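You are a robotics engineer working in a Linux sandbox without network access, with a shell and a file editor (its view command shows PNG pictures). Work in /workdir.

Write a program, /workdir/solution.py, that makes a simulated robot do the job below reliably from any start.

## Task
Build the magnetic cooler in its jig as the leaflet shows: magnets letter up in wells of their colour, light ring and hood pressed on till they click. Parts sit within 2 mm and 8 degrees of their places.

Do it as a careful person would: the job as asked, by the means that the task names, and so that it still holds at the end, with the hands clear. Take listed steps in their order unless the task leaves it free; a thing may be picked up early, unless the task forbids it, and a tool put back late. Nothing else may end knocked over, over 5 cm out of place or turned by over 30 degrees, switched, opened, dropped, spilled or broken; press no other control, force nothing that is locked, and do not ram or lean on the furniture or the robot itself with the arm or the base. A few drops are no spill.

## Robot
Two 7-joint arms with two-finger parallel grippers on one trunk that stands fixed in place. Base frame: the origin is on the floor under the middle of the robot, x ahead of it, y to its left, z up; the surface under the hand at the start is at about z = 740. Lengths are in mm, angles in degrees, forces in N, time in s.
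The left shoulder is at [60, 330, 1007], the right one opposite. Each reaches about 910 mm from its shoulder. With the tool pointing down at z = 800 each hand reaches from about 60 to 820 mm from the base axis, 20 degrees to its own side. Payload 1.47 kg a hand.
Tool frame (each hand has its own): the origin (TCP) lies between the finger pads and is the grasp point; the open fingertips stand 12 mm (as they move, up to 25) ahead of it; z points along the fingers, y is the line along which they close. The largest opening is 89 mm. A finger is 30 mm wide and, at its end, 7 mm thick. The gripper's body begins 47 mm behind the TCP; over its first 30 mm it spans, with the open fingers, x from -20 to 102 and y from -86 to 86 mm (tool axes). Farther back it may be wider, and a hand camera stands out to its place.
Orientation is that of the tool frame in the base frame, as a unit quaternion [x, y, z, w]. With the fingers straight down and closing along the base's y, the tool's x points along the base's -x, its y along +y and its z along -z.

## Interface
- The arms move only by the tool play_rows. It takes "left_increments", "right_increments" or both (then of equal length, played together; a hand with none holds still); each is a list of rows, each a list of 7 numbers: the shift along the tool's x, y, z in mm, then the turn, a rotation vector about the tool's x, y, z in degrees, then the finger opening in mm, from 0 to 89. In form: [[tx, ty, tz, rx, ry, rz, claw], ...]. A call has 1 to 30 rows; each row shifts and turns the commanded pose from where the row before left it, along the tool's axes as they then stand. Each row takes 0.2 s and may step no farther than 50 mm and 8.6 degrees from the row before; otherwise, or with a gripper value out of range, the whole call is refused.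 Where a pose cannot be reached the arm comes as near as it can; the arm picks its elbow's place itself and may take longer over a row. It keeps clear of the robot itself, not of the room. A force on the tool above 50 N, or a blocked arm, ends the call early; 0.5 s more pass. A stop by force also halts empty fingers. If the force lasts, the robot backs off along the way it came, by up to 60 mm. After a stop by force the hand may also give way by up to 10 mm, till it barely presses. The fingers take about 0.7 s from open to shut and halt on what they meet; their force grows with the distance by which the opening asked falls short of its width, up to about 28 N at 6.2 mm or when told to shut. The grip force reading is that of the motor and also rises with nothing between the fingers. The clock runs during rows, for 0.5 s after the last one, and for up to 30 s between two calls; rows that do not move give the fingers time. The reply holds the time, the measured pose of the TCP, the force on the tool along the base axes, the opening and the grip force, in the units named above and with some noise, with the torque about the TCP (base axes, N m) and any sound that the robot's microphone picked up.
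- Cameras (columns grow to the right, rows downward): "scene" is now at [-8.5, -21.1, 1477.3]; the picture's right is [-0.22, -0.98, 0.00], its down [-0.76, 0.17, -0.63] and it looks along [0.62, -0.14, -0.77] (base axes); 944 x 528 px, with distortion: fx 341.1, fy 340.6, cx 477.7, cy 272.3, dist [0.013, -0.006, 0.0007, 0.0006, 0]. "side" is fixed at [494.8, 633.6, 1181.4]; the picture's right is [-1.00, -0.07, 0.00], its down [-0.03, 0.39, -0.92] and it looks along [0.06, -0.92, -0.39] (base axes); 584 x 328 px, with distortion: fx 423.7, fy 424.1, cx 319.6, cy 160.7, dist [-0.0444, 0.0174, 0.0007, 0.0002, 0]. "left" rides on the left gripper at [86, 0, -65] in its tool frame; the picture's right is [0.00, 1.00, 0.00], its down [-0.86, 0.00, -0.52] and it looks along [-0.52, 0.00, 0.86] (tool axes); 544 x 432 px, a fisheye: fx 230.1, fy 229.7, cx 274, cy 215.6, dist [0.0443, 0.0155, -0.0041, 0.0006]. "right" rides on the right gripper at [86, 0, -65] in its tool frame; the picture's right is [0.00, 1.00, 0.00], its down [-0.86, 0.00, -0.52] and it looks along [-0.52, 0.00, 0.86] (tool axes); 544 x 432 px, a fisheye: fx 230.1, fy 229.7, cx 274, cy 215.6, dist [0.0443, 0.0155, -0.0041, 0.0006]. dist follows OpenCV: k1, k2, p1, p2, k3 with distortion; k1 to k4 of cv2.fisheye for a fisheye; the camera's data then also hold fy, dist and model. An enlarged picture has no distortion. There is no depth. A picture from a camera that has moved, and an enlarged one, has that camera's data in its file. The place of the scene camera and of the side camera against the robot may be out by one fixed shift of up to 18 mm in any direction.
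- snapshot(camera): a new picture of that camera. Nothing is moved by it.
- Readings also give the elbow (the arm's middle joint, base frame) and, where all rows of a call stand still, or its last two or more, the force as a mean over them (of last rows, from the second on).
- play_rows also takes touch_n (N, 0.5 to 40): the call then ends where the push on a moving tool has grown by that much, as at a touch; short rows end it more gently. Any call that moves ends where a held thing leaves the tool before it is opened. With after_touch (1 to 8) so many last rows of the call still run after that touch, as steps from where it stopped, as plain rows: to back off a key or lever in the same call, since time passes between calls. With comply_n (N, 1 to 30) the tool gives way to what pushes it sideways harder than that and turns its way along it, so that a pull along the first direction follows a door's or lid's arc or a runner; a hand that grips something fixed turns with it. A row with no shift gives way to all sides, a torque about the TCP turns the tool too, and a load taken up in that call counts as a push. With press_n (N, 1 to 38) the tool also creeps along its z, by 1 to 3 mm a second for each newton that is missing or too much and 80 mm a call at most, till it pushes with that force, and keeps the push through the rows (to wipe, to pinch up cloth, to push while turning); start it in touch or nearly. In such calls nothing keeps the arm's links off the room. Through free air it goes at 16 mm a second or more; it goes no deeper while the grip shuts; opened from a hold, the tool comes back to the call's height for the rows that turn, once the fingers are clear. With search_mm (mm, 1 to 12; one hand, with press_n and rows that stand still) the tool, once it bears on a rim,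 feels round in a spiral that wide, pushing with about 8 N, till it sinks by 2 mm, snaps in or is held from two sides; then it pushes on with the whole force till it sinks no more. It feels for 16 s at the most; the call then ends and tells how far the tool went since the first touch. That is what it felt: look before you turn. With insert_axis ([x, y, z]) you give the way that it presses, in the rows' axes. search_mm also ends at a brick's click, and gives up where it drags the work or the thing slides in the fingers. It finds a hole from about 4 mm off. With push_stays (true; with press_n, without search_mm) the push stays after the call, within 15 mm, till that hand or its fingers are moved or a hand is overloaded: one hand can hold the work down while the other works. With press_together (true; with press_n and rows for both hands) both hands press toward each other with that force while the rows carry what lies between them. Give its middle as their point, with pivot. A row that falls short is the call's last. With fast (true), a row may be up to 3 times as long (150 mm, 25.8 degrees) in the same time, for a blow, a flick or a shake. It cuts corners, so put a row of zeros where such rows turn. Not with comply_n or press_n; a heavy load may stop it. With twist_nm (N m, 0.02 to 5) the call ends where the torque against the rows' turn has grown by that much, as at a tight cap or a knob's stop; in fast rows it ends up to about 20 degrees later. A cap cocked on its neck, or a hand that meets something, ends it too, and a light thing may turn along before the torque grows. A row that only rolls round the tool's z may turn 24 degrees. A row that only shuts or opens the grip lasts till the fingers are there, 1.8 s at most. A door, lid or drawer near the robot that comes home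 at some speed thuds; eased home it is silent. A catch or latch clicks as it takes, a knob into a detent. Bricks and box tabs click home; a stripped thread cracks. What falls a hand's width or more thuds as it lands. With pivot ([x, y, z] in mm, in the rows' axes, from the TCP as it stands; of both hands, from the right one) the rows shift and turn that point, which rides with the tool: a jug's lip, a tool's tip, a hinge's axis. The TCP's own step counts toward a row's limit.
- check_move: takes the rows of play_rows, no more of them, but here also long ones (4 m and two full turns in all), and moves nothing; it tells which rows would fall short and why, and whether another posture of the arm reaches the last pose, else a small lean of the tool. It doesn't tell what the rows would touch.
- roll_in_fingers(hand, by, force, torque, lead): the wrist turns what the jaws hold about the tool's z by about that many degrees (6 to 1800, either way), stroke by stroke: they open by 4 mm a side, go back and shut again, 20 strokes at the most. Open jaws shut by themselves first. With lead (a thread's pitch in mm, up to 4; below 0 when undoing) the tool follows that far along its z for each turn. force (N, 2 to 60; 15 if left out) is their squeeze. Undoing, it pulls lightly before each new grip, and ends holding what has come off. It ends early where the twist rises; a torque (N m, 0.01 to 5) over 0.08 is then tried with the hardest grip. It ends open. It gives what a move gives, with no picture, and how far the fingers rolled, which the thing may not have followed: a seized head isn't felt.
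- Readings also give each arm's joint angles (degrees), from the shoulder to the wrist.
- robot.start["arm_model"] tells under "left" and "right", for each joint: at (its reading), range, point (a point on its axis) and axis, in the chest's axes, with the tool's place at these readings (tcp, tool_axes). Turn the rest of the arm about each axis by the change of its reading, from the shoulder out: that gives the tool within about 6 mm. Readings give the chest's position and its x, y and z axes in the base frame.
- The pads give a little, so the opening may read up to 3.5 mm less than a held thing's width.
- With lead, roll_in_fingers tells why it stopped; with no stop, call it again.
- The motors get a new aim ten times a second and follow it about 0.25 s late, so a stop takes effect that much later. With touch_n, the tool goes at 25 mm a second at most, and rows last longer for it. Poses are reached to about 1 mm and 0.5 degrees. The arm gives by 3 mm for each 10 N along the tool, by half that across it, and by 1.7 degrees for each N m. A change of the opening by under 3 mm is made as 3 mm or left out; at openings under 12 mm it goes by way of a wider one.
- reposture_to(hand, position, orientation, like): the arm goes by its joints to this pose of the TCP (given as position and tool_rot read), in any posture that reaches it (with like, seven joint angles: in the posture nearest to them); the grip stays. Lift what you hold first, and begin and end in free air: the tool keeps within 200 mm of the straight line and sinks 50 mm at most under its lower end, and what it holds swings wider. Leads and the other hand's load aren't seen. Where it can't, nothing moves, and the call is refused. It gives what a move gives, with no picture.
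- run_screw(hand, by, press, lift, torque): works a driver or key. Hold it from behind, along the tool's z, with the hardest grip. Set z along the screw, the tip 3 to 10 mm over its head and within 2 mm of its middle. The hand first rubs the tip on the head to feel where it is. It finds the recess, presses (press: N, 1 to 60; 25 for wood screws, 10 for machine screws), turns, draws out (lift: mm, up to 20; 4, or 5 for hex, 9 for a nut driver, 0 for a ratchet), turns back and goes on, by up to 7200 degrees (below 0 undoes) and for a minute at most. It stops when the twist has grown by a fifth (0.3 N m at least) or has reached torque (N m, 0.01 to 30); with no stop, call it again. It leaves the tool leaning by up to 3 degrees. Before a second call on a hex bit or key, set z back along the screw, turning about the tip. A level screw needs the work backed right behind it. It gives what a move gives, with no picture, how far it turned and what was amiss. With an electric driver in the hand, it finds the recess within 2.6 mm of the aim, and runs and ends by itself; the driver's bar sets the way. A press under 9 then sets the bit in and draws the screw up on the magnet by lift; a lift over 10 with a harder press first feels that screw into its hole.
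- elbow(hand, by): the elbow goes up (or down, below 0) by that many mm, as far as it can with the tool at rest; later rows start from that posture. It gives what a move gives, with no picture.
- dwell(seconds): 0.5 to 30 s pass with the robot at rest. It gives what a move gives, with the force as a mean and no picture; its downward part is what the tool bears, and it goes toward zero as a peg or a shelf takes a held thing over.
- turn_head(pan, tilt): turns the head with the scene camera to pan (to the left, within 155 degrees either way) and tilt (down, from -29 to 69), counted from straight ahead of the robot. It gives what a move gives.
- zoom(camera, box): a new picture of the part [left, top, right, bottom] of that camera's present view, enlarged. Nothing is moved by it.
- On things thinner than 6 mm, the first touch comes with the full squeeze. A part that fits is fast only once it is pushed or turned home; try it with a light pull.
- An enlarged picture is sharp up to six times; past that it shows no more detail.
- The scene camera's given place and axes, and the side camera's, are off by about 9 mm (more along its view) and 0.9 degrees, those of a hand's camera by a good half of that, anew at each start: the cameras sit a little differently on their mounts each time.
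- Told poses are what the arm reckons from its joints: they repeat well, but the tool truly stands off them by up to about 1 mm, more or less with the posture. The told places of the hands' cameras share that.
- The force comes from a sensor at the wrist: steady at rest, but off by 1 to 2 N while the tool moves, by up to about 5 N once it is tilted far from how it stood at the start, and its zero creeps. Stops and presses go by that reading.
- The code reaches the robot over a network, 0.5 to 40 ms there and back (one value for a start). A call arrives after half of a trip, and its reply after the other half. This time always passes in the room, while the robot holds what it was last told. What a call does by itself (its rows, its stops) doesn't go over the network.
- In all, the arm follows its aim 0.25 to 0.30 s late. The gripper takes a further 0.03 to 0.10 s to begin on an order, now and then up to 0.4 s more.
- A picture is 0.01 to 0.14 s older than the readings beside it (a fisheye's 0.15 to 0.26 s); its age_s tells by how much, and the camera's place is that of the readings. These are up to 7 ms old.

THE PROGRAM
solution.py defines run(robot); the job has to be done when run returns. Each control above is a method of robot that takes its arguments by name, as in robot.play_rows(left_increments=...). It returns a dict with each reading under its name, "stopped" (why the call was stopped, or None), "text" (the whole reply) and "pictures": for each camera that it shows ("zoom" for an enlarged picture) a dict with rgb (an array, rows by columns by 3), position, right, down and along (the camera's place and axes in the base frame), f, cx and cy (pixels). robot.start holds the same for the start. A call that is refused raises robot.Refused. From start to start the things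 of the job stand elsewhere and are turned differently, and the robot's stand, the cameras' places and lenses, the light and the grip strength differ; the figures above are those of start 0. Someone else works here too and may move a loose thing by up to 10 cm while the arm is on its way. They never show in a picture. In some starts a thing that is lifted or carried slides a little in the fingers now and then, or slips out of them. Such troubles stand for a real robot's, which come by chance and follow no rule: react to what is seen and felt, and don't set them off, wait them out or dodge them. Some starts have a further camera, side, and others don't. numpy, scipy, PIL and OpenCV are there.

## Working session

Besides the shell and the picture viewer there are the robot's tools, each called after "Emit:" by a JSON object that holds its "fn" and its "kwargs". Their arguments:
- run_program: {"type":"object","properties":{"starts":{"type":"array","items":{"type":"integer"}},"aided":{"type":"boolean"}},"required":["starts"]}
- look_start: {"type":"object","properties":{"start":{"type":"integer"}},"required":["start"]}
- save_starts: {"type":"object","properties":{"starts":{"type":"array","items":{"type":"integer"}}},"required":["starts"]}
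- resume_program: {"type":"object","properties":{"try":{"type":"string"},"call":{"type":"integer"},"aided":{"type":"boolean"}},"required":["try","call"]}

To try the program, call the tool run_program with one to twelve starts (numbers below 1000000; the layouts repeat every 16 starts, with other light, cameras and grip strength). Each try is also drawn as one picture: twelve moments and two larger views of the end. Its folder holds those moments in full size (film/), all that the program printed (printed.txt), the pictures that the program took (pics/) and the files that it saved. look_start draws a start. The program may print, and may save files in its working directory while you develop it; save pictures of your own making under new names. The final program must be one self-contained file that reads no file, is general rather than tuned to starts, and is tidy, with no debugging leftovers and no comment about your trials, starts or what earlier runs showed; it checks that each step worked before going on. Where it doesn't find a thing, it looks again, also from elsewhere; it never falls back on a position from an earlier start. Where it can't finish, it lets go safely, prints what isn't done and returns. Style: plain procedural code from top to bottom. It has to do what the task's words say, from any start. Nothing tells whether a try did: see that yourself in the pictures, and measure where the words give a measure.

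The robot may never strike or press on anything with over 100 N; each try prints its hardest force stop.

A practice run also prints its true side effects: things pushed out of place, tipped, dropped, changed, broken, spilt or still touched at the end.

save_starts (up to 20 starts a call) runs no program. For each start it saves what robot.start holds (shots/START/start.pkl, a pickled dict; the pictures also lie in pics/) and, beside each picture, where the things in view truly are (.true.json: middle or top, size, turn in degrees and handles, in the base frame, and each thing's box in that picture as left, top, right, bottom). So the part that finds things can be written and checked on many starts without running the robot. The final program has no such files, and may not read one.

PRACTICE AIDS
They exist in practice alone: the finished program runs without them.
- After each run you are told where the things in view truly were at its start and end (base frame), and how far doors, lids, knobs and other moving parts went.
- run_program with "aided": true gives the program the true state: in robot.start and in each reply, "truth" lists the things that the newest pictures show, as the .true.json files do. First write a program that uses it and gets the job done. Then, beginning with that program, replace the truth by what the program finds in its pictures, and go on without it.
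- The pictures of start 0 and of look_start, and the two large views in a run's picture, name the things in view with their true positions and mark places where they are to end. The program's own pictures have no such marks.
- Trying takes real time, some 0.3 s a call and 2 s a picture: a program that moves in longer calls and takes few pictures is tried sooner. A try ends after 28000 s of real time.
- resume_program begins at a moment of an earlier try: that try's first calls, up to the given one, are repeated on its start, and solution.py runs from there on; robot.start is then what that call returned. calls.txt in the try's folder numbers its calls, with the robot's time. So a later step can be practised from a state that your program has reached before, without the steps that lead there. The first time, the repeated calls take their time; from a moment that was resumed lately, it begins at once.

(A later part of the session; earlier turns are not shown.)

```bash
cd /workdir && ls && ls dev src runs && wc -l src/*.py && cat dev/b.sh dev/lg.sh && cat src/a_geometry.py src/b_parts.py
```

```text
dev
log.txt
pics
runs
shots
solution.py
src
start0
dev:
aids.py
b.sh
c2.py
c3.py
cal1.py
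e1.py
e2.py
e3.py
e4.py
e5.py
e6.py
e7.py
e8.py
e9.py
f1.py
f10.py
f2.py
f3.py
f4.py
f5.py
f6.py
f7.py
f8.py
f9.py
geo.py
lg.sh
lib0.py
m14.npy
m2.npy
m2.py
m3.py
meas.py
mont.py
off.py
r1.py
res.py
s1.py
s2.py
s3.py
s4.py
sub.py

runs:
002_start0
003_start0
004_start0
005_start14
006_start14
007_start14
008_start2
009_start0
009_start15
009_start2
009_start9
010_start2
011_start2
012_start2
013_start2
014_start2
015_start2
016_start2
017_start2
018_start2
019_start12
019_start2
019_start7
020_start12

src:
a_geometry.py
b_parts.py
c_robot.py
d_pictures.py
e_moving.py
f_finding.py
g_inspect.py
h_handling.py
i_run.py
  217 src/a_geometry.py
   66 src/b_parts.py
  201 src/c_robot.py
  183 src/d_pictures.py
   98 src/e_moving.py
  162 src/f_finding.py
  182 src/g_inspect.py
  271 src/h_handling.py
  133 src/i_run.py
 1513 total
cd /workdir; cat src/*.py dev/aids.py > solution.py; python3 - <<'F'
import solution,builtins,dis,types
def names(c):
    for i in dis.get_instructions(c):
        if i.opname=='LOAD_GLOBAL': yield i.argval
    for k in c.co_consts:
        if isinstance(k,types.CodeType): yield from names(k)
N=set(names(compile(open('solution.py').read(),'s','exec')))
print('undefined',[n for n in N if not hasattr(solution,n) and not hasattr(builtins,n)])
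F
#!/bin/bash
# lg.sh run start from to [exclude]
sed -E "s/(left|right) joints allow[^|]*//; s/\{[^}]*\}//; s/np.float64\(([0-9]*)[0-9.]*\)/\1/; s/array//" /workdir/runs/$(printf %03d $1)_start$2/log.txt | grep -v "TEXT *$" | awk -v a=$3 -v b=$4 '$1>=a&&$1<=b' | grep -v "${5:-steady\|bear \|free \|mount \| cal }" | sed 's/  */ /g; s/TRUE [a-z ]*/T/; s/\[ /[/g' | cut -c1-190
"""Builds the magnetic cooler in its jig, in the order of the leaflet.

Lengths are in mm, angles in degrees and forces in N. A pose is a 4 x 4 matrix in the base frame.
Every part is modelled from tubes and boxes. The same model is fitted to the edges in the hand
cameras' pictures and is used to keep the fingers clear.
"""
import contextlib
import functools
import itertools
import time

import cv2
import numpy as np
from scipy.optimize import least_squares
from scipy.spatial.distance import cdist
from scipy.spatial.transform import Rotation


# ---------------------------------------------------------------- poses

X, Y, Z = np.eye(3)


def shift(x=0.0, y=0.0, z=0.0):
    pose = np.eye(4)
    pose[:3, 3] = x, y, z
    return pose


def turn(vector):
    pose = np.eye(4)
    pose[:3, :3] = cv2.Rodrigues(np.radians(np.array(vector, float)))[0]
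    return pose


def put_at(pose, point):
    pose = pose.copy()
    pose[:3, 3] = point
    return pose


def inverse(pose):
    back = np.eye(4)
    back[:3, :3] = pose[:3, :3].T
    back[:3, 3] = -pose[:3, 3] @ pose[:3, :3]
    return back


def to_world(pose, points):
    return points @ pose[:3, :3].T + pose[:3, 3]


def to_local(pose, points):
    return (points - pose[:3, 3]) @ pose[:3, :3]


def nudged(pose, change):
    """The pose shifted by change[:3] and turned about its own origin by change[3:], in base axes."""
    return put_at(turn(change[3:6]) @ pose, pose[:3, 3] + change[:3])


def difference(pose, origin):
    """The change that nudges origin onto pose."""
    vector = Rotation.from_matrix(pose[:3, :3] @ origin[:3, :3].T).as_rotvec(degrees=True)
    return np.r_[pose[:3, 3] - origin[:3, 3], vector]


def length(vectors):
    return np.linalg.norm(vectors, axis=-1)


def unit(vectors):
    return vectors / np.maximum(length(vectors), 1e-9)[..., None]


def angle_between(a, b):
    return np.degrees(np.arccos(np.clip(unit(a) @ unit(b), -1, 1)))


def bearing(vector):
    return np.degrees(np.arctan2(vector[1], vector[0]))


def heading(angle):
    return np.array([np.cos(np.radians(angle)), np.sin(np.radians(angle)), 0])


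def wrapped(angle, period=360):
    return (angle + period / 2) % period - period / 2


def swing(a, b):
    """The shortest turn, as a rotation vector, that takes direction a to direction b."""
    axis = np.cross(a, b)
    return unit(axis if length(axis) > 1e-9 else np.cross(a, [0.6, 0.8, 0])) * angle_between(a, b)


def tilt_of(pose):
    return angle_between(pose[:3, 2], Z)


# ---------------------------------------------------------------- solids

def tube(inner, outer, low, high, middle=(0, 0), seen=True):
    return dict(round=True, inner=inner, half=np.array([outer, outer, (high - low) / 2]), seen=seen,
                pose=shift(middle[0], middle[1], (low + high) / 2))


def box(xs, ys, zs, yaw=0, seen=True):
    low, high = np.array([xs, ys, zs], float).T
    return dict(round=False, half=(high - low) / 2, seen=seen, pose=turn(yaw * Z) @ shift(*(low + high) / 2))


def square(half, low, high):
    return box((-half, half), (-half, half), (low, high))


def fence(inner, outer, half_length, low, high):
    return [box((inner, outer), (-half_length, half_length), (low, high), yaw) for yaw in (0, 90, 180, 270)]


def moved(solids, pose):
    return [dict(solid, pose=pose @ solid["pose"]) for solid in solids]


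def gap(solids, points):
    """Distance of each point from the nearest solid, below zero inside."""
    least = np.full(points.shape[:-1], np.inf)
    for solid in solids:
        local = to_local(solid["pose"], points)
        beyond = np.abs(local) - solid["half"]
        if solid["round"]:
            radius = length(local[..., :2])
            beyond[..., 0] = radius - solid["half"][0]
            beyond[..., 1] = solid["inner"] - radius if solid["inner"] else -1e6
        least = np.minimum(least, length(np.maximum(beyond, 0)) + np.minimum(beyond.max(-1), 0))
    return least


def hidden(solids, points, eye):
    """Whether a solid stands between each point and the eye."""
    rays = unit(eye - points) + 1e-9
    reach = length(eye - points)
    blocked = np.zeros(len(points), bool)
    for solid in solids:
        start, way = to_local(solid["pose"], points), rays @ solid["pose"][:3, :3]
        half = solid["half"] - 0.03
        middle, spread = -start / way, half / np.abs(way)
        if solid["round"]:
            flat = way[:, 0] ** 2 + way[:, 1] ** 2
            nearest = -(start[:, 0] * way[:, 0] + start[:, 1] * way[:, 1]) / flat
            miss = start[:, 0] ** 2 + start[:, 1] ** 2 - flat * nearest ** 2
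            middle[:, :2] = nearest[:, None]
            spread[:, :2] = np.sqrt(np.maximum(half[0] ** 2 - miss, 0) / flat)[:, None]
        enter = np.maximum((middle - spread).max(1), 0)
        leave = np.minimum((middle + spread).min(1), reach)
        hit = enter < leave
        if solid["round"] and solid["inner"]:
            widest = miss + flat * np.maximum((enter - nearest) ** 2, (leave - nearest) ** 2)
            hit &= widest > (solid["inner"] + 0.03) ** 2
        blocked |= hit
    return blocked


def box_edges(solid, solids, spacing):
    """Points along those edges of a box that are edges of the whole body too, with their directions."""
    half, rows = solid["half"], []
    for (a, b, c), u, v in itertools.product(((X, Y, Z), (Y, Z, X), (Z, X, Y)), (-1, 1), (-1, 1)):
        count = int(2 * half @ c / spacing + 0.3)
        rows += [(half * (u * a + v * b + ((2 * i + 1) / count - 1) * c), a, b, c) for i in range(count)]
    points, a, b, c = (np.array(rows) @ solid["pose"][:3, :3].T).transpose(1, 0, 2)
    points = points + solid["pose"][:3, 3]
    filled = sum(gap(solids, points + 0.05 * (u * a + v * b)) < 0 for u in (-1, 1) for v in (-1, 1))
    return np.hstack([points, c])[filled % 2 == 1]


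def circle_edge(radius, level, middle, spacing):
    angles = np.linspace(0, 360, max(12, int(2 * np.pi * radius / spacing)), endpoint=False)
    return np.array([[*(middle + radius * heading(angle) + level * Z), *heading(angle + 90)] for angle in angles])


def square_edge(half, level, spacing):
    steps = np.linspace(-half, half, int(2 * half / spacing) + 2)[1:-1]
    return np.array([[*(half * heading(angle) + step * heading(angle + 90) + level * Z), *heading(angle + 90)]
                     for angle in range(0, 360, 90) for step in steps])


def body(solids, height, spacing, circles=(), squares=(), **facts):
    """A model made of solids, with further edges as circles (radius, level[, middle]) and squares (half width, level).

    Its origin lies at half its height.
    """
    edges = [box_edges(solid, solids, spacing) for solid in solids if solid["seen"] and not solid["round"]]
    edges += [circle_edge(radius, level, sum(middle), spacing) for radius, level, *middle in circles]
    edges = np.concatenate(edges + [square_edge(half, level, spacing) for half, level in squares])
    return dict(solids=moved(solids, shift(z=-height / 2)), points=edges[:, :3] - height / 2 * Z, tangents=edges[:, 3:],
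                height=height, spacing=spacing, **facts)


def outline(model, pose, eye, others=()):
    """The edges and contours of a model that show from the eye, in the model's own frame."""
    near = to_local(pose, eye)
    points, tangents = [model["points"]], [model["tangents"]]
    for solid in model["solids"]:
        radius, _, half = solid["half"]
        away = near - solid["pose"][:3, 3]
        if solid["round"] and solid["seen"] and half > 2 and length(away[:2]) > radius + 0.2 * abs(away[2]):
            levels = np.arange(1 - half, half - 0.5, model["spacing"])[:, None] * Z
            for side in (-1, 1):
                angle = bearing(away) + side * np.degrees(np.arccos(radius / length(away[:2])))
                points.append(solid["pose"][:3, 3] + radius * heading(angle) + levels)
                tangents.append(np.tile(Z, (len(levels), 1)))
    points, tangents = np.concatenate(points), np.concatenate(tangents)
    shown = ~hidden(model["solids"], points, near) & (np.abs((unit(near - points) * tangents).sum(1)) < 0.97)
    shown[shown] = ~hidden(others, to_world(pose, points[shown]), eye)
    return points[shown], tangents[shown]



# ---------------------------------------------------------------- the parts

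TABLE_LEVEL = 740.0
PALLET_THICKNESS = 12.0
JIG_HEIGHT = 12.0
POST_HEIGHT = 8.0
WELLS = [19 * heading(angle) for angle in range(0, 360, 60)]

# From the middle of the pallet's top, x away from the robot.
PALLET = body([box((-160, 160), (-310, 310), (-PALLET_THICKNESS, -0.1)), box((-158, 158), (-308, 308), (-1, 0))], 0, 8.0)
BENCH = [*PALLET["solids"], box((-900, 900), (-900, 900), (-99, -PALLET_THICKNESS))]
NEXT_WORK_PLACE = box((-220, 500), (368, 900), (-PALLET_THICKNESS, 125))
SHELL_PLACE = shift(40, 0, JIG_HEIGHT) @ turn(-90 * Z)
# The low rings and the post on the pallet, on which nothing is to be put down.
MAGNET_SEATS = [box((-100, -10), (130, 260), (0, 1)), tube(0, 6, 0, POST_HEIGHT, (70, 130))]

# The shell in its jig, from the shell's floor. The wells are red and blue in turn.
SHELL = body([tube(0, 50, -JIG_HEIGHT, 0, seen=False), *fence(9.3, 10.8, 4, 0, 4),
              *[tube(6.3, 7.6, 0, 3.5, well) for well in WELLS], *[tube(6.8, 7.6, 3.5, 4, well) for well in WELLS]], 0, 1.5,
             circles=[(29.95, 0)] + [(*circle, well) for well in WELLS for circle in ((7.62, 4), (6.3, 3.5), (7.62, 0), (6.3, 0))],
             step=1.0)

# step: of the search in pictures.  shows: the share of its outline that a good picture shows.  hue: see tinge().
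# looks: the turn after which it looks the same, 0 for any turn.  keyed: the turn after which it fits again.
# marked: only marks tell its top from its foot.
# width: between the fingers.  band: the middle of what they bear on, above the foot.
# holds: how it may be held for fitting, as its offset along the tool's x and the fingertips' level above its foot.
# seat: the level of its foot above the shell's floor.  rim: how much higher it stands if it misses its seat.
# caught: the height below which its seat has it.  drops: how far it has yet to go when the fingers meet its neighbours.
# feels: how far to feel round for its seat.  pressed: the opening with which the fingertips press it till it clicks.
MAGNET = body([tube(0, 6, 0.7, 9.65), tube(0, 5.3, 0, 10, seen=False)], 10, 0.7,
              circles=[(5.65, 10), (6, 9.65), (6, 0.7), (5.3, 0)],
              step=1.0, shows=0.8, looks=0, marked=True, width=12, band=5, holds=[(0, 4.9), (12.5, 4.9), (-12.5, 4.9)],
              seat=0, rim=4, caught=2, feels=0)
PARTS = {
    "red magnet": dict(MAGNET, hue=0, count=3),
    "blue magnet": dict(MAGNET, hue=120, count=3),
    "copper block": body(
        [square(9, 0.3, 10), *[dict(wall, seen=False) for wall in fence(8.05, 9, 9, 9.9, 11.5)]], 11.5, 1.0,
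        squares=[(9, 9.8), (9, 11.5), (8.05, 11.5), (7.75, 10)],
        step=1.2, shows=0.66, hue=312, looks=90, marked=True, width=18, band=5.75, holds=[(0, 7.6)],
        seat=0, rim=4, caught=3.05, drops=2.4, feels=1.4),
    "cooling tile": body(
        [square(7.5, 0.35, 3.9)], 4, 0.8,
        step=1.0, shows=0.85, looks=90, width=15, band=2, holds=[(0, 0.6)], seat=10, rim=1.5, caught=0.45, feels=0.9),
    "light ring": body(
        [tube(26.85, 30, 1, 8), tube(27.7, 30, 0, 1), tube(25.9, 28.1, 8, 11.2), tube(25.9, 27.25, 11.2, 12)], 12, 2.5,
        circles=[(25.9, 12), (27.25, 12), (28.1, 11.2), (28.1, 8), (30.05, 8), (30.05, 0), (26.85, 1), (25.9, 8)],
        step=1.6, shows=0.63, looks=0, width=60, band=4, holds=[(0, 2.2)], seat=0, rim=4, caught=2.3, feels=1.5, pressed=36),
    "heat sink": body(
        [tube(0, 22, 2.5, 4.4), tube(0, 7, 4.4, 13.2, seen=False), tube(0, 2, 13.2, 20), *fence(7.8, 11, 11, 0, 2.5),
         *[box((7, 22), (-0.5, 0.5), (4.4, 12.5), yaw) for yaw in range(0, 360, 15)]], 21, 3.0,
        circles=[(22.05, 2.65), (21.9, 4.4), (6.75, 13.45), (2.02, 20), (1, 21)],
        step=1.6, shows=0.68, looks=15, keyed=90, width=44, band=7.5, holds=[(0, 3.0)], seat=11.5, rim=2.5, caught=1.2, feels=1.0),
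    "ring fan": body(
        [tube(20.6, 22, 0, 8), tube(2.25, 9, 0, 8, seen=False)], 8, 1.5,
        circles=[(22, 8), (22, 0), (20.6, 8), (9, 8), (2.25, 8)],
        step=1.6, shows=0.9, hue=283, looks=0, width=44, band=4, holds=[(0, 1.5)], seat=25, rim=7.5, caught=3, feels=1.6),
    "grille hood": body(
        [tube(26.4, 30, 0, 28), tube(0, 6.8, 26, 28), *[tube(r, r + 1.95, 26, 28) for r in (10.5, 15.5, 20.5)],
         *[box((6.8, 26.4), (-1, 1), (26, 28), yaw) for yaw in range(0, 360, 60)]], 28, 3.0,
        circles=[(30, 0)] + [(r, 28) for r in (6.8, 10.5, 12.45, 15.5, 17.45, 20.5, 22.45, 26.4, 30)],
        step=1.6, shows=0.76, looks=60, width=60, band=14, holds=[(0, 9.0)], seat=8, rim=4, caught=2.7, feels=1.5, pressed=18),
}
```

```bash
cd /workdir && cat src/c_robot.py src/d_pictures.py
```

```text
# ---------------------------------------------------------------- the hands

HANDS = ("left", "right")
DOWN = turn(180 * Y)
WIDE = 88
SQUEEZE = 7
GIVE = 0.3  # mm by which the arm gives way for each newton along the tool
cell = {}


class Trouble(Exception):
    """A step that didn't work."""


def other(hand):
    return HANDS[hand == "left"]


def tip_reach(opening):
    """How far the fingertips stand ahead of the TCP; the fingers swing on links of 55 mm."""
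    return np.sqrt(55 ** 2 - (opening / 2 - 9) ** 2) - 29.9


def finger_solids(opening):
    tip, inner = tip_reach(opening), opening / 2
    return [box(xs, (inner + ys[0], inner + ys[1]), (tip - zs[1], tip - zs[0]), yaw)
            for yaw in (0, 180)
            for xs, ys, zs in (((-15, 15), (0, 7), (0, 43)), ((-8, 8), (7, 13), (8, 43)),
                               ((-15, 15), (3, 22), (43, 75)), ((-8, 8), (22, 42), (52, 75)))]


@functools.cache
def hand_points(opening, margin=0.0):
    """Points all over the fingers, with a margin at their sides, and round the gripper's body, camera and wrist."""
    def grid(xs, ys, zs):
        return np.array(list(itertools.product(xs, ys, zs)), float)

    tip, inner = tip_reach(opening), opening / 2
    side, back = 15 + margin, inner + 7 + margin
    finger = np.concatenate([grid(np.linspace(-side, side, 11), np.linspace(inner, back, 3), tip - np.array([0, 3, 6, 10])),
                             grid(np.linspace(-side, side, 5), (inner, back), tip - np.arange(14, 44, 4)),
                             grid((-8, 0, 8), [back + 6], tip - np.arange(8, 44, 5)),
                             grid((-15, 0, 15), (inner + 3, inner + 22), (tip - 43, tip - 55)),
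                             grid((-8, 8), [inner + 40], [tip - 54])])
    bulk = np.concatenate([grid((-20, 0, 20), np.linspace(-1, 1, 7) * max(inner + 44, 62), (-42, -75)),
                           grid((-39, 0, 39), (-52, 0, 52), (-75, -100, -130)),
                           grid((50, 78, 104), (-18, 18), (-55, -80, -105)),
                           grid((-50, 0, 50), (-50, 0, 50), (-160, -200, -250, -300))])
    return np.concatenate([finger, finger * [1, -1, 1], bulk])


def measured(hand):
    pose = shift(*cell["reply"][hand + "_position"])
    pose[:3, :3] = Rotation.from_quat(cell["reply"][hand + "_tool_rot"]).as_matrix()
    return pose


def opening_of(hand):
    return cell["reply"][hand + "_opening"]


def force_on(hand):
    return np.array(cell["reply"][hand + "_force"])


def attitude(hand, pose):
    """The tool's spin and lean. At a spin of 0 or 360 its camera faces the shoulder and the wrist is at its end."""
    lean = swing(-Z, pose[:3, 2])
    yaw = bearing(-(turn(-lean) @ pose)[:3, 0])
    return (yaw - bearing(pose[:3, 3] - cell["shoulder"][hand])) % 360, lean


def tool_pose(hand, point, spin, lean=(0, 0, 0)):
    yaw = spin + bearing(point - cell["shoulder"][hand])
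    return put_at(turn(lean) @ turn(yaw * Z) @ DOWN, point)


def spare_reach(hand, pose):
    """How much farther the arm could stretch at this pose."""
    wrist = to_local(pose, cell["shoulder"][hand]) + 247 * Z
    return 648 - np.hypot(length(wrist[:2]) - 76, wrist[2])


def between(hand, start, goal, step, turn_step):
    """Poses on the straight way to the goal; the spin goes the way round that the wrist allows."""
    (spin, lean), (last_spin, last_lean) = attitude(hand, start), attitude(hand, goal)
    change = difference(goal, start)
    sweep = last_spin - spin if length(change[3:]) > 5 or length(change[:3]) > 60 else wrapped(last_spin - spin)
    round_shoulder = bearing(goal[:3, 3] - cell["shoulder"][hand]) - bearing(start[:3, 3] - cell["shoulder"][hand])
    turning = 1.15 * abs(sweep + round_shoulder) + 0.5 * abs(round_shoulder) + length(last_lean - lean)
    count = int(max(length(change[:3]) / step, turning / turn_step)) + 1
    return [tool_pose(hand, start[:3, 3] + share * change[:3], spin + share * sweep, lean + share * (last_lean - lean))
            for share in np.arange(1, count + 1) / count]


def way_through(hand, start, goals, step, turn_step):
    poses = [start]
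    for goal in goals:
        poses += between(hand, poses[-1], goal, step, turn_step)
    return poses


def rows_through(hand, goals, step, turn_step):
    poses = way_through(hand, cell["aim"][hand], goals, step, turn_step)
    rows = [[*difference(inverse(a) @ b, np.eye(4)).tolist(), float(cell["claw"][hand])]
            for a, b in zip(poses, poses[1:])]
    return rows, poses


def can_follow(hand, goals):
    rows, _ = rows_through(hand, goals, 200, 45)
    try:
        return "would fall short" not in cell["robot"].check_move(**{hand + "_increments": rows})["text"]
    except cell["robot"].Refused:
        return False


def play(hand, rows, **options):
    cell["reply"] = cell["robot"].play_rows(**{hand + "_increments": rows}, **options)
    cell["snapped"] |= any(sound in cell["reply"]["text"].partition("heard")[2] for sound in ("snap", "click"))
    heard(options)  #dev
    return cell["reply"]["stopped"]


def still_rows(hand, count):
    return [[0, 0, 0, 0, 0, 0, float(cell["claw"][hand])]] * count


def go(hand, *goals, step=45.0, claw=None, touch=None):
    """Moves through the goals. With a touch force it tells whether it met something on its way."""
    if claw is not None:
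        cell["claw"][hand] = claw
    rows, poses = rows_through(hand, goals, step, 8.3)
    rows, poses = rows + still_rows(hand, 1), poses + poses[-1:]
    for first in range(0, len(rows), 30):
        stopped = play(hand, rows[first:first + 30], **(dict(touch_n=touch) if touch else {}))
        aim, here = poses[min(first + 30, len(rows))], measured(hand)
        if touch and stopped and "as much as was asked" in stopped:
            way = unit(aim[:3, 3] - poses[first][:3, 3])
            nearest = min(poses, key=lambda pose: length(difference(here, pose)))
            cell["aim"][hand] = shift(*way * (way @ difference(here, nearest)[:3])) @ nearest
            return True
        error = difference(here, aim)
        if stopped or length(error[:3]) > 6 or length(error[3:]) > 3:
            cell["aim"][hand] = here
            raise Trouble(f"the {hand} arm didn't get to its goal ({stopped or 'it fell short'})")
        # The aim is never told, so in free air it is kept in step with what the arm reports.
        cell["aim"][hand] = nudged(aim, (0 if touch else 0.15 if length(error[:3]) < 1.5 else 0.8) * error)
    return False


def steady(hand, goal):
    """Works off the arm's small errors at a goal, by its readings."""
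    for tolerance in (0.35, 0.4, 0.45, 0.55):
        error, push = difference(goal, measured(hand))[:3], force_on(hand)
        if length(error) < tolerance or go(hand, shift(*0.7 * error) @ cell["aim"][hand], touch=3):
            break
        note('   steady', error, force_on(hand))  #dev
        if length(force_on(hand) - push) > 1.5:
            break


def creep(hand, change):
    """A small, slow move in touch with something; the arm's springiness takes up what can't give way."""
    rows, poses = rows_through(hand, [nudged(cell["aim"][hand], np.r_[change, 0, 0, 0])], 0.7, 1.5)
    stopped = play(hand, rows + still_rows(hand, 1))
    cell["aim"][hand] = measured(hand) if stopped else poses[-1]
    if stopped:
        raise Trouble(f"the {hand} arm was stopped ({stopped})")


def bear_down(hand, force, level, unloaded):
    """Pushes down step by step, giving way sideways, till it reaches the force or the level, or something snaps."""
    for _ in range(16):
        push = force_on(hand) - unloaded
        down = min((force - push[2]) * GIVE, measured(hand)[2, 3] - level, 2)
        if cell["snapped"] or (abs(down) < 0.4 and length(push[:2]) < 2 + force / 5):
            break
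        creep(hand, [*push[:2] * GIVE / 2.5, -down])
        note('   bear', measured(hand)[:3, 3], force_on(hand) - unloaded, opening_of(hand))  #dev


def set_fingers(hand, claw):
    cell["claw"][hand] = claw
    play(hand, still_rows(hand, 2))


def reposture(hand, pose):
    """Takes the empty hand to a pose high in the air, with the elbow up."""
    side = 1 if hand == "left" else -1
    like = [-side * bearing(pose[:3, 3] - cell["shoulder"][hand]), 0, 0, 115, 0, 70,
            side * (attitude(hand, pose)[0] - 180)]
    cell["reply"] = cell["robot"].reposture_to(hand=hand, position=pose[:3, 3].tolist(), like=[float(a) for a in like],
                                               orientation=Rotation.from_matrix(pose[:3, :3]).as_quat().tolist())
    cell["aim"][hand] = measured(hand)


def rest_pose(hand):
    side = 1 if hand == "left" else -1
    return tool_pose(hand, cell["shoulder"][hand] + [400, side * 130, 10], 180 - side * 90)


# ---------------------------------------------------------------- pictures

def camera_pose(data):
    pose = shift(*data["position"])
    pose[:3, :3] = Rotation.from_matrix(np.array([data["right"], data["down"], data["along"]]).T).as_matrix()
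    return pose


NOMINAL_MOUNT = camera_pose(dict(position=(86, 0, -65), right=Y, down=(-0.8557, 0, -0.5174), along=(-0.5174, 0, 0.8557)))


def edges_in(rgb):
    """An image with its colour gradients and their noise."""
    smooth = cv2.GaussianBlur(rgb, (0, 0), 1.1)
    slopes = [cv2.Sobel(smooth, cv2.CV_32F, 1 - axis, axis, scale=1 / 8) for axis in (0, 1)]
    return dict(rgb=rgb, slopes=slopes, grain=max(np.median(np.hypot(length(slopes[0]), length(slopes[1]))[::3, ::3]), 0.3))


def picture_of(data, hand=None):
    """A picture with its camera's pose and what stands in front of the lens."""
    picture = dict(edges_in(np.asarray(data["rgb"], np.float32)), f=data["f"], middle=np.array([data["cx"], data["cy"]]),
                   pose=camera_pose(data), fingers=[])
    if hand:
        tool = picture["pose"] @ inverse(NOMINAL_MOUNT)
        solids = finger_solids(opening_of(hand)) + [box((-20, 22), (-70, 70), (-80, -44))]
        picture.update(tool=tool, pose=tool @ cell["mount"][hand], fingers=moved(solids, tool))
    return picture


def project(picture, points):
    local = to_local(picture["pose"], points)
    return picture["f"] * local[..., :2] / np.maximum(local[..., 2:], 1) + picture["middle"]


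def sample(image, pixels):
    pixels = np.clip(pixels, -9999, 9999).astype(np.float32)
    return cv2.remap(image, pixels[..., 0], pixels[..., 1], cv2.INTER_LINEAR)


def in_frame(picture, pixels, border=3):
    return ((pixels > border) & (pixels < np.array(picture["rgb"].shape[1::-1]) - 1 - border)).all(-1)


def photograph(hand, point, radius):
    """An enlarged picture, from a hand's camera, of a ball of that radius round the point."""
    lens = cell["lens"][hand]
    local = to_local(measured(hand) @ cell["mount"][hand], point)
    half = max(radius * length(local) / local[2] ** 2, 0.2)
    sides = local[:2] / local[2] + half * np.array([[-1, 0], [0, -1], [1, 0], [0, 1]])
    angles = np.arctan(length(sides))
    bent = angles * np.polyval([*lens["dist"][::-1], 1], angles ** 2)
    pixels = lens["f"] * unit(sides) * bent[:, None] + [lens["cx"], lens["cy"]]
    size = np.array(np.shape(lens["rgb"])[1::-1])
    low = np.clip(np.floor([pixels[0, 0], pixels[1, 1]]), 0, size - 40)
    high = np.clip(np.ceil([pixels[2, 0], pixels[3, 1]]), low + 40, size)
    time.sleep(0.25)  # a picture is older than the readings, and must not show the arm still moving
    reply = cell["robot"].zoom(camera=hand, box=[int(value) for value in (*low, *high)])
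    return picture_of(reply["pictures"]["zoom"], hand)


# ---------------------------------------------------------------- fitting models to pictures

# How far a pose may be in doubt: in every way, or only as it lies level.
FREE = (5, 5, 5, 20, 20, 20)
LEVEL = (20, 20, 0.001, 0.001, 0.001, 5)


def traced(picture, model, pose, others):
    """The model's visible edge points, and the edges' normals in the picture."""
    points, tangents = outline(model, pose, picture["pose"][:3, 3], [*others, *picture["fingers"]])
    pixels = project(picture, to_world(pose, points))
    along = unit(project(picture, to_world(pose, points + 0.1 * tangents)) - pixels)
    inside = in_frame(picture, pixels)
    return points[inside], along[inside, ::-1] * [1, -1]


def edges_across(picture, pixels, normals, reach):
    """Offsets and weights of the edges that cross each normal within so many pixels."""
    steps = np.arange(-np.ceil(reach), np.ceil(reach) + 1)
    lines = pixels[:, None] + steps[:, None] * normals[:, None]
    along = normals[:, ::-1] * [-1, 1]
    dx, dy = (sum(sample(slope, lines + k * along[:, None]) for k in (-2.5, 0, 2.5)) / 3 for slope in picture["slopes"])
    across, askew = (length(dx * way[:, None, :1] + dy * way[:, None, 1:]) for way in (normals, along))
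    before, peak, after = across[:, :-2], across[:, 1:-1], across[:, 2:]
    found = (peak > before) & (peak >= after) & (peak > 2.5 * askew[:, 1:-1])
    offsets = steps[1:-1] + found * 0.5 * (after - before) / np.maximum(2 * peak - before - after, 1e-6)
    peak = found * peak
    return offsets, np.clip(peak / picture["grain"] / 2.5 - 0.5, 0, 1) * np.sqrt(peak / (peak.max(1, keepdims=True) + 1e-6))


def settle(scene, doubts, widths):
    """Finds the numbers with which scene(numbers) lies on the pictures' edges.

    The scene is a list of (picture, model, pose, other solids). Each number is expected within its doubt of zero.
    Edges attract over each of the widths in turn. Returns the numbers and the share of the outline that was seen.
    """
    numbers, doubts = np.zeros(len(doubts)), np.array(doubts, float)
    for width in widths:
        views = scene(numbers)
        varied = [scene(numbers + 0.01 * row) for row in np.eye(len(numbers))]
        terms = []
        for index, (picture, model, pose, others) in enumerate(views):
            points, normals = traced(picture, model, pose, others)
            if len(points) < 5:
                continue
            pixels = project(picture, to_world(pose, points))
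            moves = [project(view[index][0], to_world(view[index][2], points)) - pixels for view in varied]
            spread = max(width * picture["f"] / to_local(picture["pose"], pose[:3, 3])[2], 0.8)
            terms.append(((np.array(moves) * normals).sum(-1).T / 0.01, spread,
                          *edges_across(picture, pixels, normals, 3.5 * spread + 2)))
        if not terms:
            return numbers, 0.0
        change = np.zeros(len(numbers))
        for _ in range(8):
            matrix, pull, seen = np.diag(1 / doubts ** 2), -numbers / doubts ** 2, []
            for slope, spread, offsets, weights in terms:
                near = weights * np.exp(-0.5 * ((offsets - (slope @ change)[:, None]) / spread) ** 2)
                total = near.sum(1) + 1e-9
                # Neighbouring edge points share their errors, so several count as one.
                trust = total / (total + 0.15) / spread ** 2 / 2
                matrix += (slope.T * trust) @ slope
                pull += (slope.T * trust) @ ((near * offsets).sum(1) / total)
                seen.append(near.max(1))
            change = np.linalg.solve(matrix, pull)
        numbers = numbers + change
    return numbers, np.concatenate(seen).mean()


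def refine(model, pictures, pose, doubts, others=(), blur=0.6, axes=np.eye(3)):
    """The pose nearby that fits the pictures best, and the share of the outline that was seen."""
    def posed(numbers):
        return nudged(pose, np.r_[axes @ numbers[:3], axes @ numbers[3:6]])

    def scene(numbers):
        # The told poses are a little off, and differently so for each picture.
        slack = numbers[6:].reshape(-1, 3)
        slack = slack - slack.mean(0)
        return [(picture, model, shift(*off) @ posed(numbers), others) for picture, off in zip(pictures, slack)]

    change, seen = settle(scene, [*doubts] + [0.15] * 3 * len(pictures), narrowing(blur))
    return posed(change), seen


def narrowing(blur):
    return np.geomspace(blur, 0.12, int(np.log(blur / 0.12) / 0.36) + 1)


def edge_field(picture, blur):
    """Edge strength, levelled, as a complex number that points at twice the angle of the edge's normal."""
    slope = picture["slopes"][0] + 1j * picture["slopes"][1]
    energy = (np.abs(slope) ** 2).sum(-1)
    field = (slope ** 2).sum(-1) / (cv2.dilate(energy, np.ones((5, 5))) + (3 * picture["grain"]) ** 2)
    return (cv2.GaussianBlur(field.real, (0, 0), blur) + 1j * cv2.GaussianBlur(field.imag, (0, 0), blur)).astype(np.complex64)


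def best_fit(model, pictures, guesses, shifts, doubts, others=(), tries=4):
    """Tries every guess with every shift, and refines the most promising ones. Poses inside other things count for less."""
    fields = [edge_field(picture, 0.45 * model["step"] * picture["f"] / to_local(picture["pose"], guesses[0][:3, 3])[2])
              for picture in pictures]
    ranked = []
    for pose in guesses:
        scores = np.zeros(len(shifts))
        for picture, field in zip(pictures, fields):
            points, normals = traced(picture, model, shift(z=shifts[:, 2].max()) @ pose, others)
            some = np.linspace(0, len(points) - 1, min(len(points), 100)).astype(int)
            pixels = np.rint(project(picture, to_world(pose, points[some]) + shifts[:, None])).astype(int)
            found = field[pixels[..., 1].clip(0, field.shape[0] - 1), pixels[..., 0].clip(0, field.shape[1] - 1)]
            scores += (found @ ((normals[some] @ [1, -1j]) ** 2).astype(np.complex64)).real / (len(some) + 10)
        for _ in range(tries if len(guesses) < tries else 1):
            best = scores.argmax()
            ranked.append((scores[best], shift(*shifts[best]) @ pose))
            scores[length(shifts - shifts[best]) < 1.6 * model["step"]] = -1
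    ranked.sort(key=lambda entry: -entry[0])
    fits = [refine(model, pictures, pose, doubts, others, 0.6 * model["step"]) for _, pose in ranked[:tries]]
    sunk = [max(-gap(others, to_world(pose, model["points"])).min() - 2, 0) for pose, _ in fits]
    return max(((pose, seen - 0.08 * depth) for (pose, seen), depth in zip(fits, sunk)), key=lambda fit: fit[1])


def lattice(reach, step, levels=(0,)):
    ticks = np.arange(-round(reach / step), round(reach / step) + 1) * step
    return np.array([p for p in itertools.product(ticks, ticks, levels) if np.hypot(p[0], p[1]) <= reach + step / 2])
```

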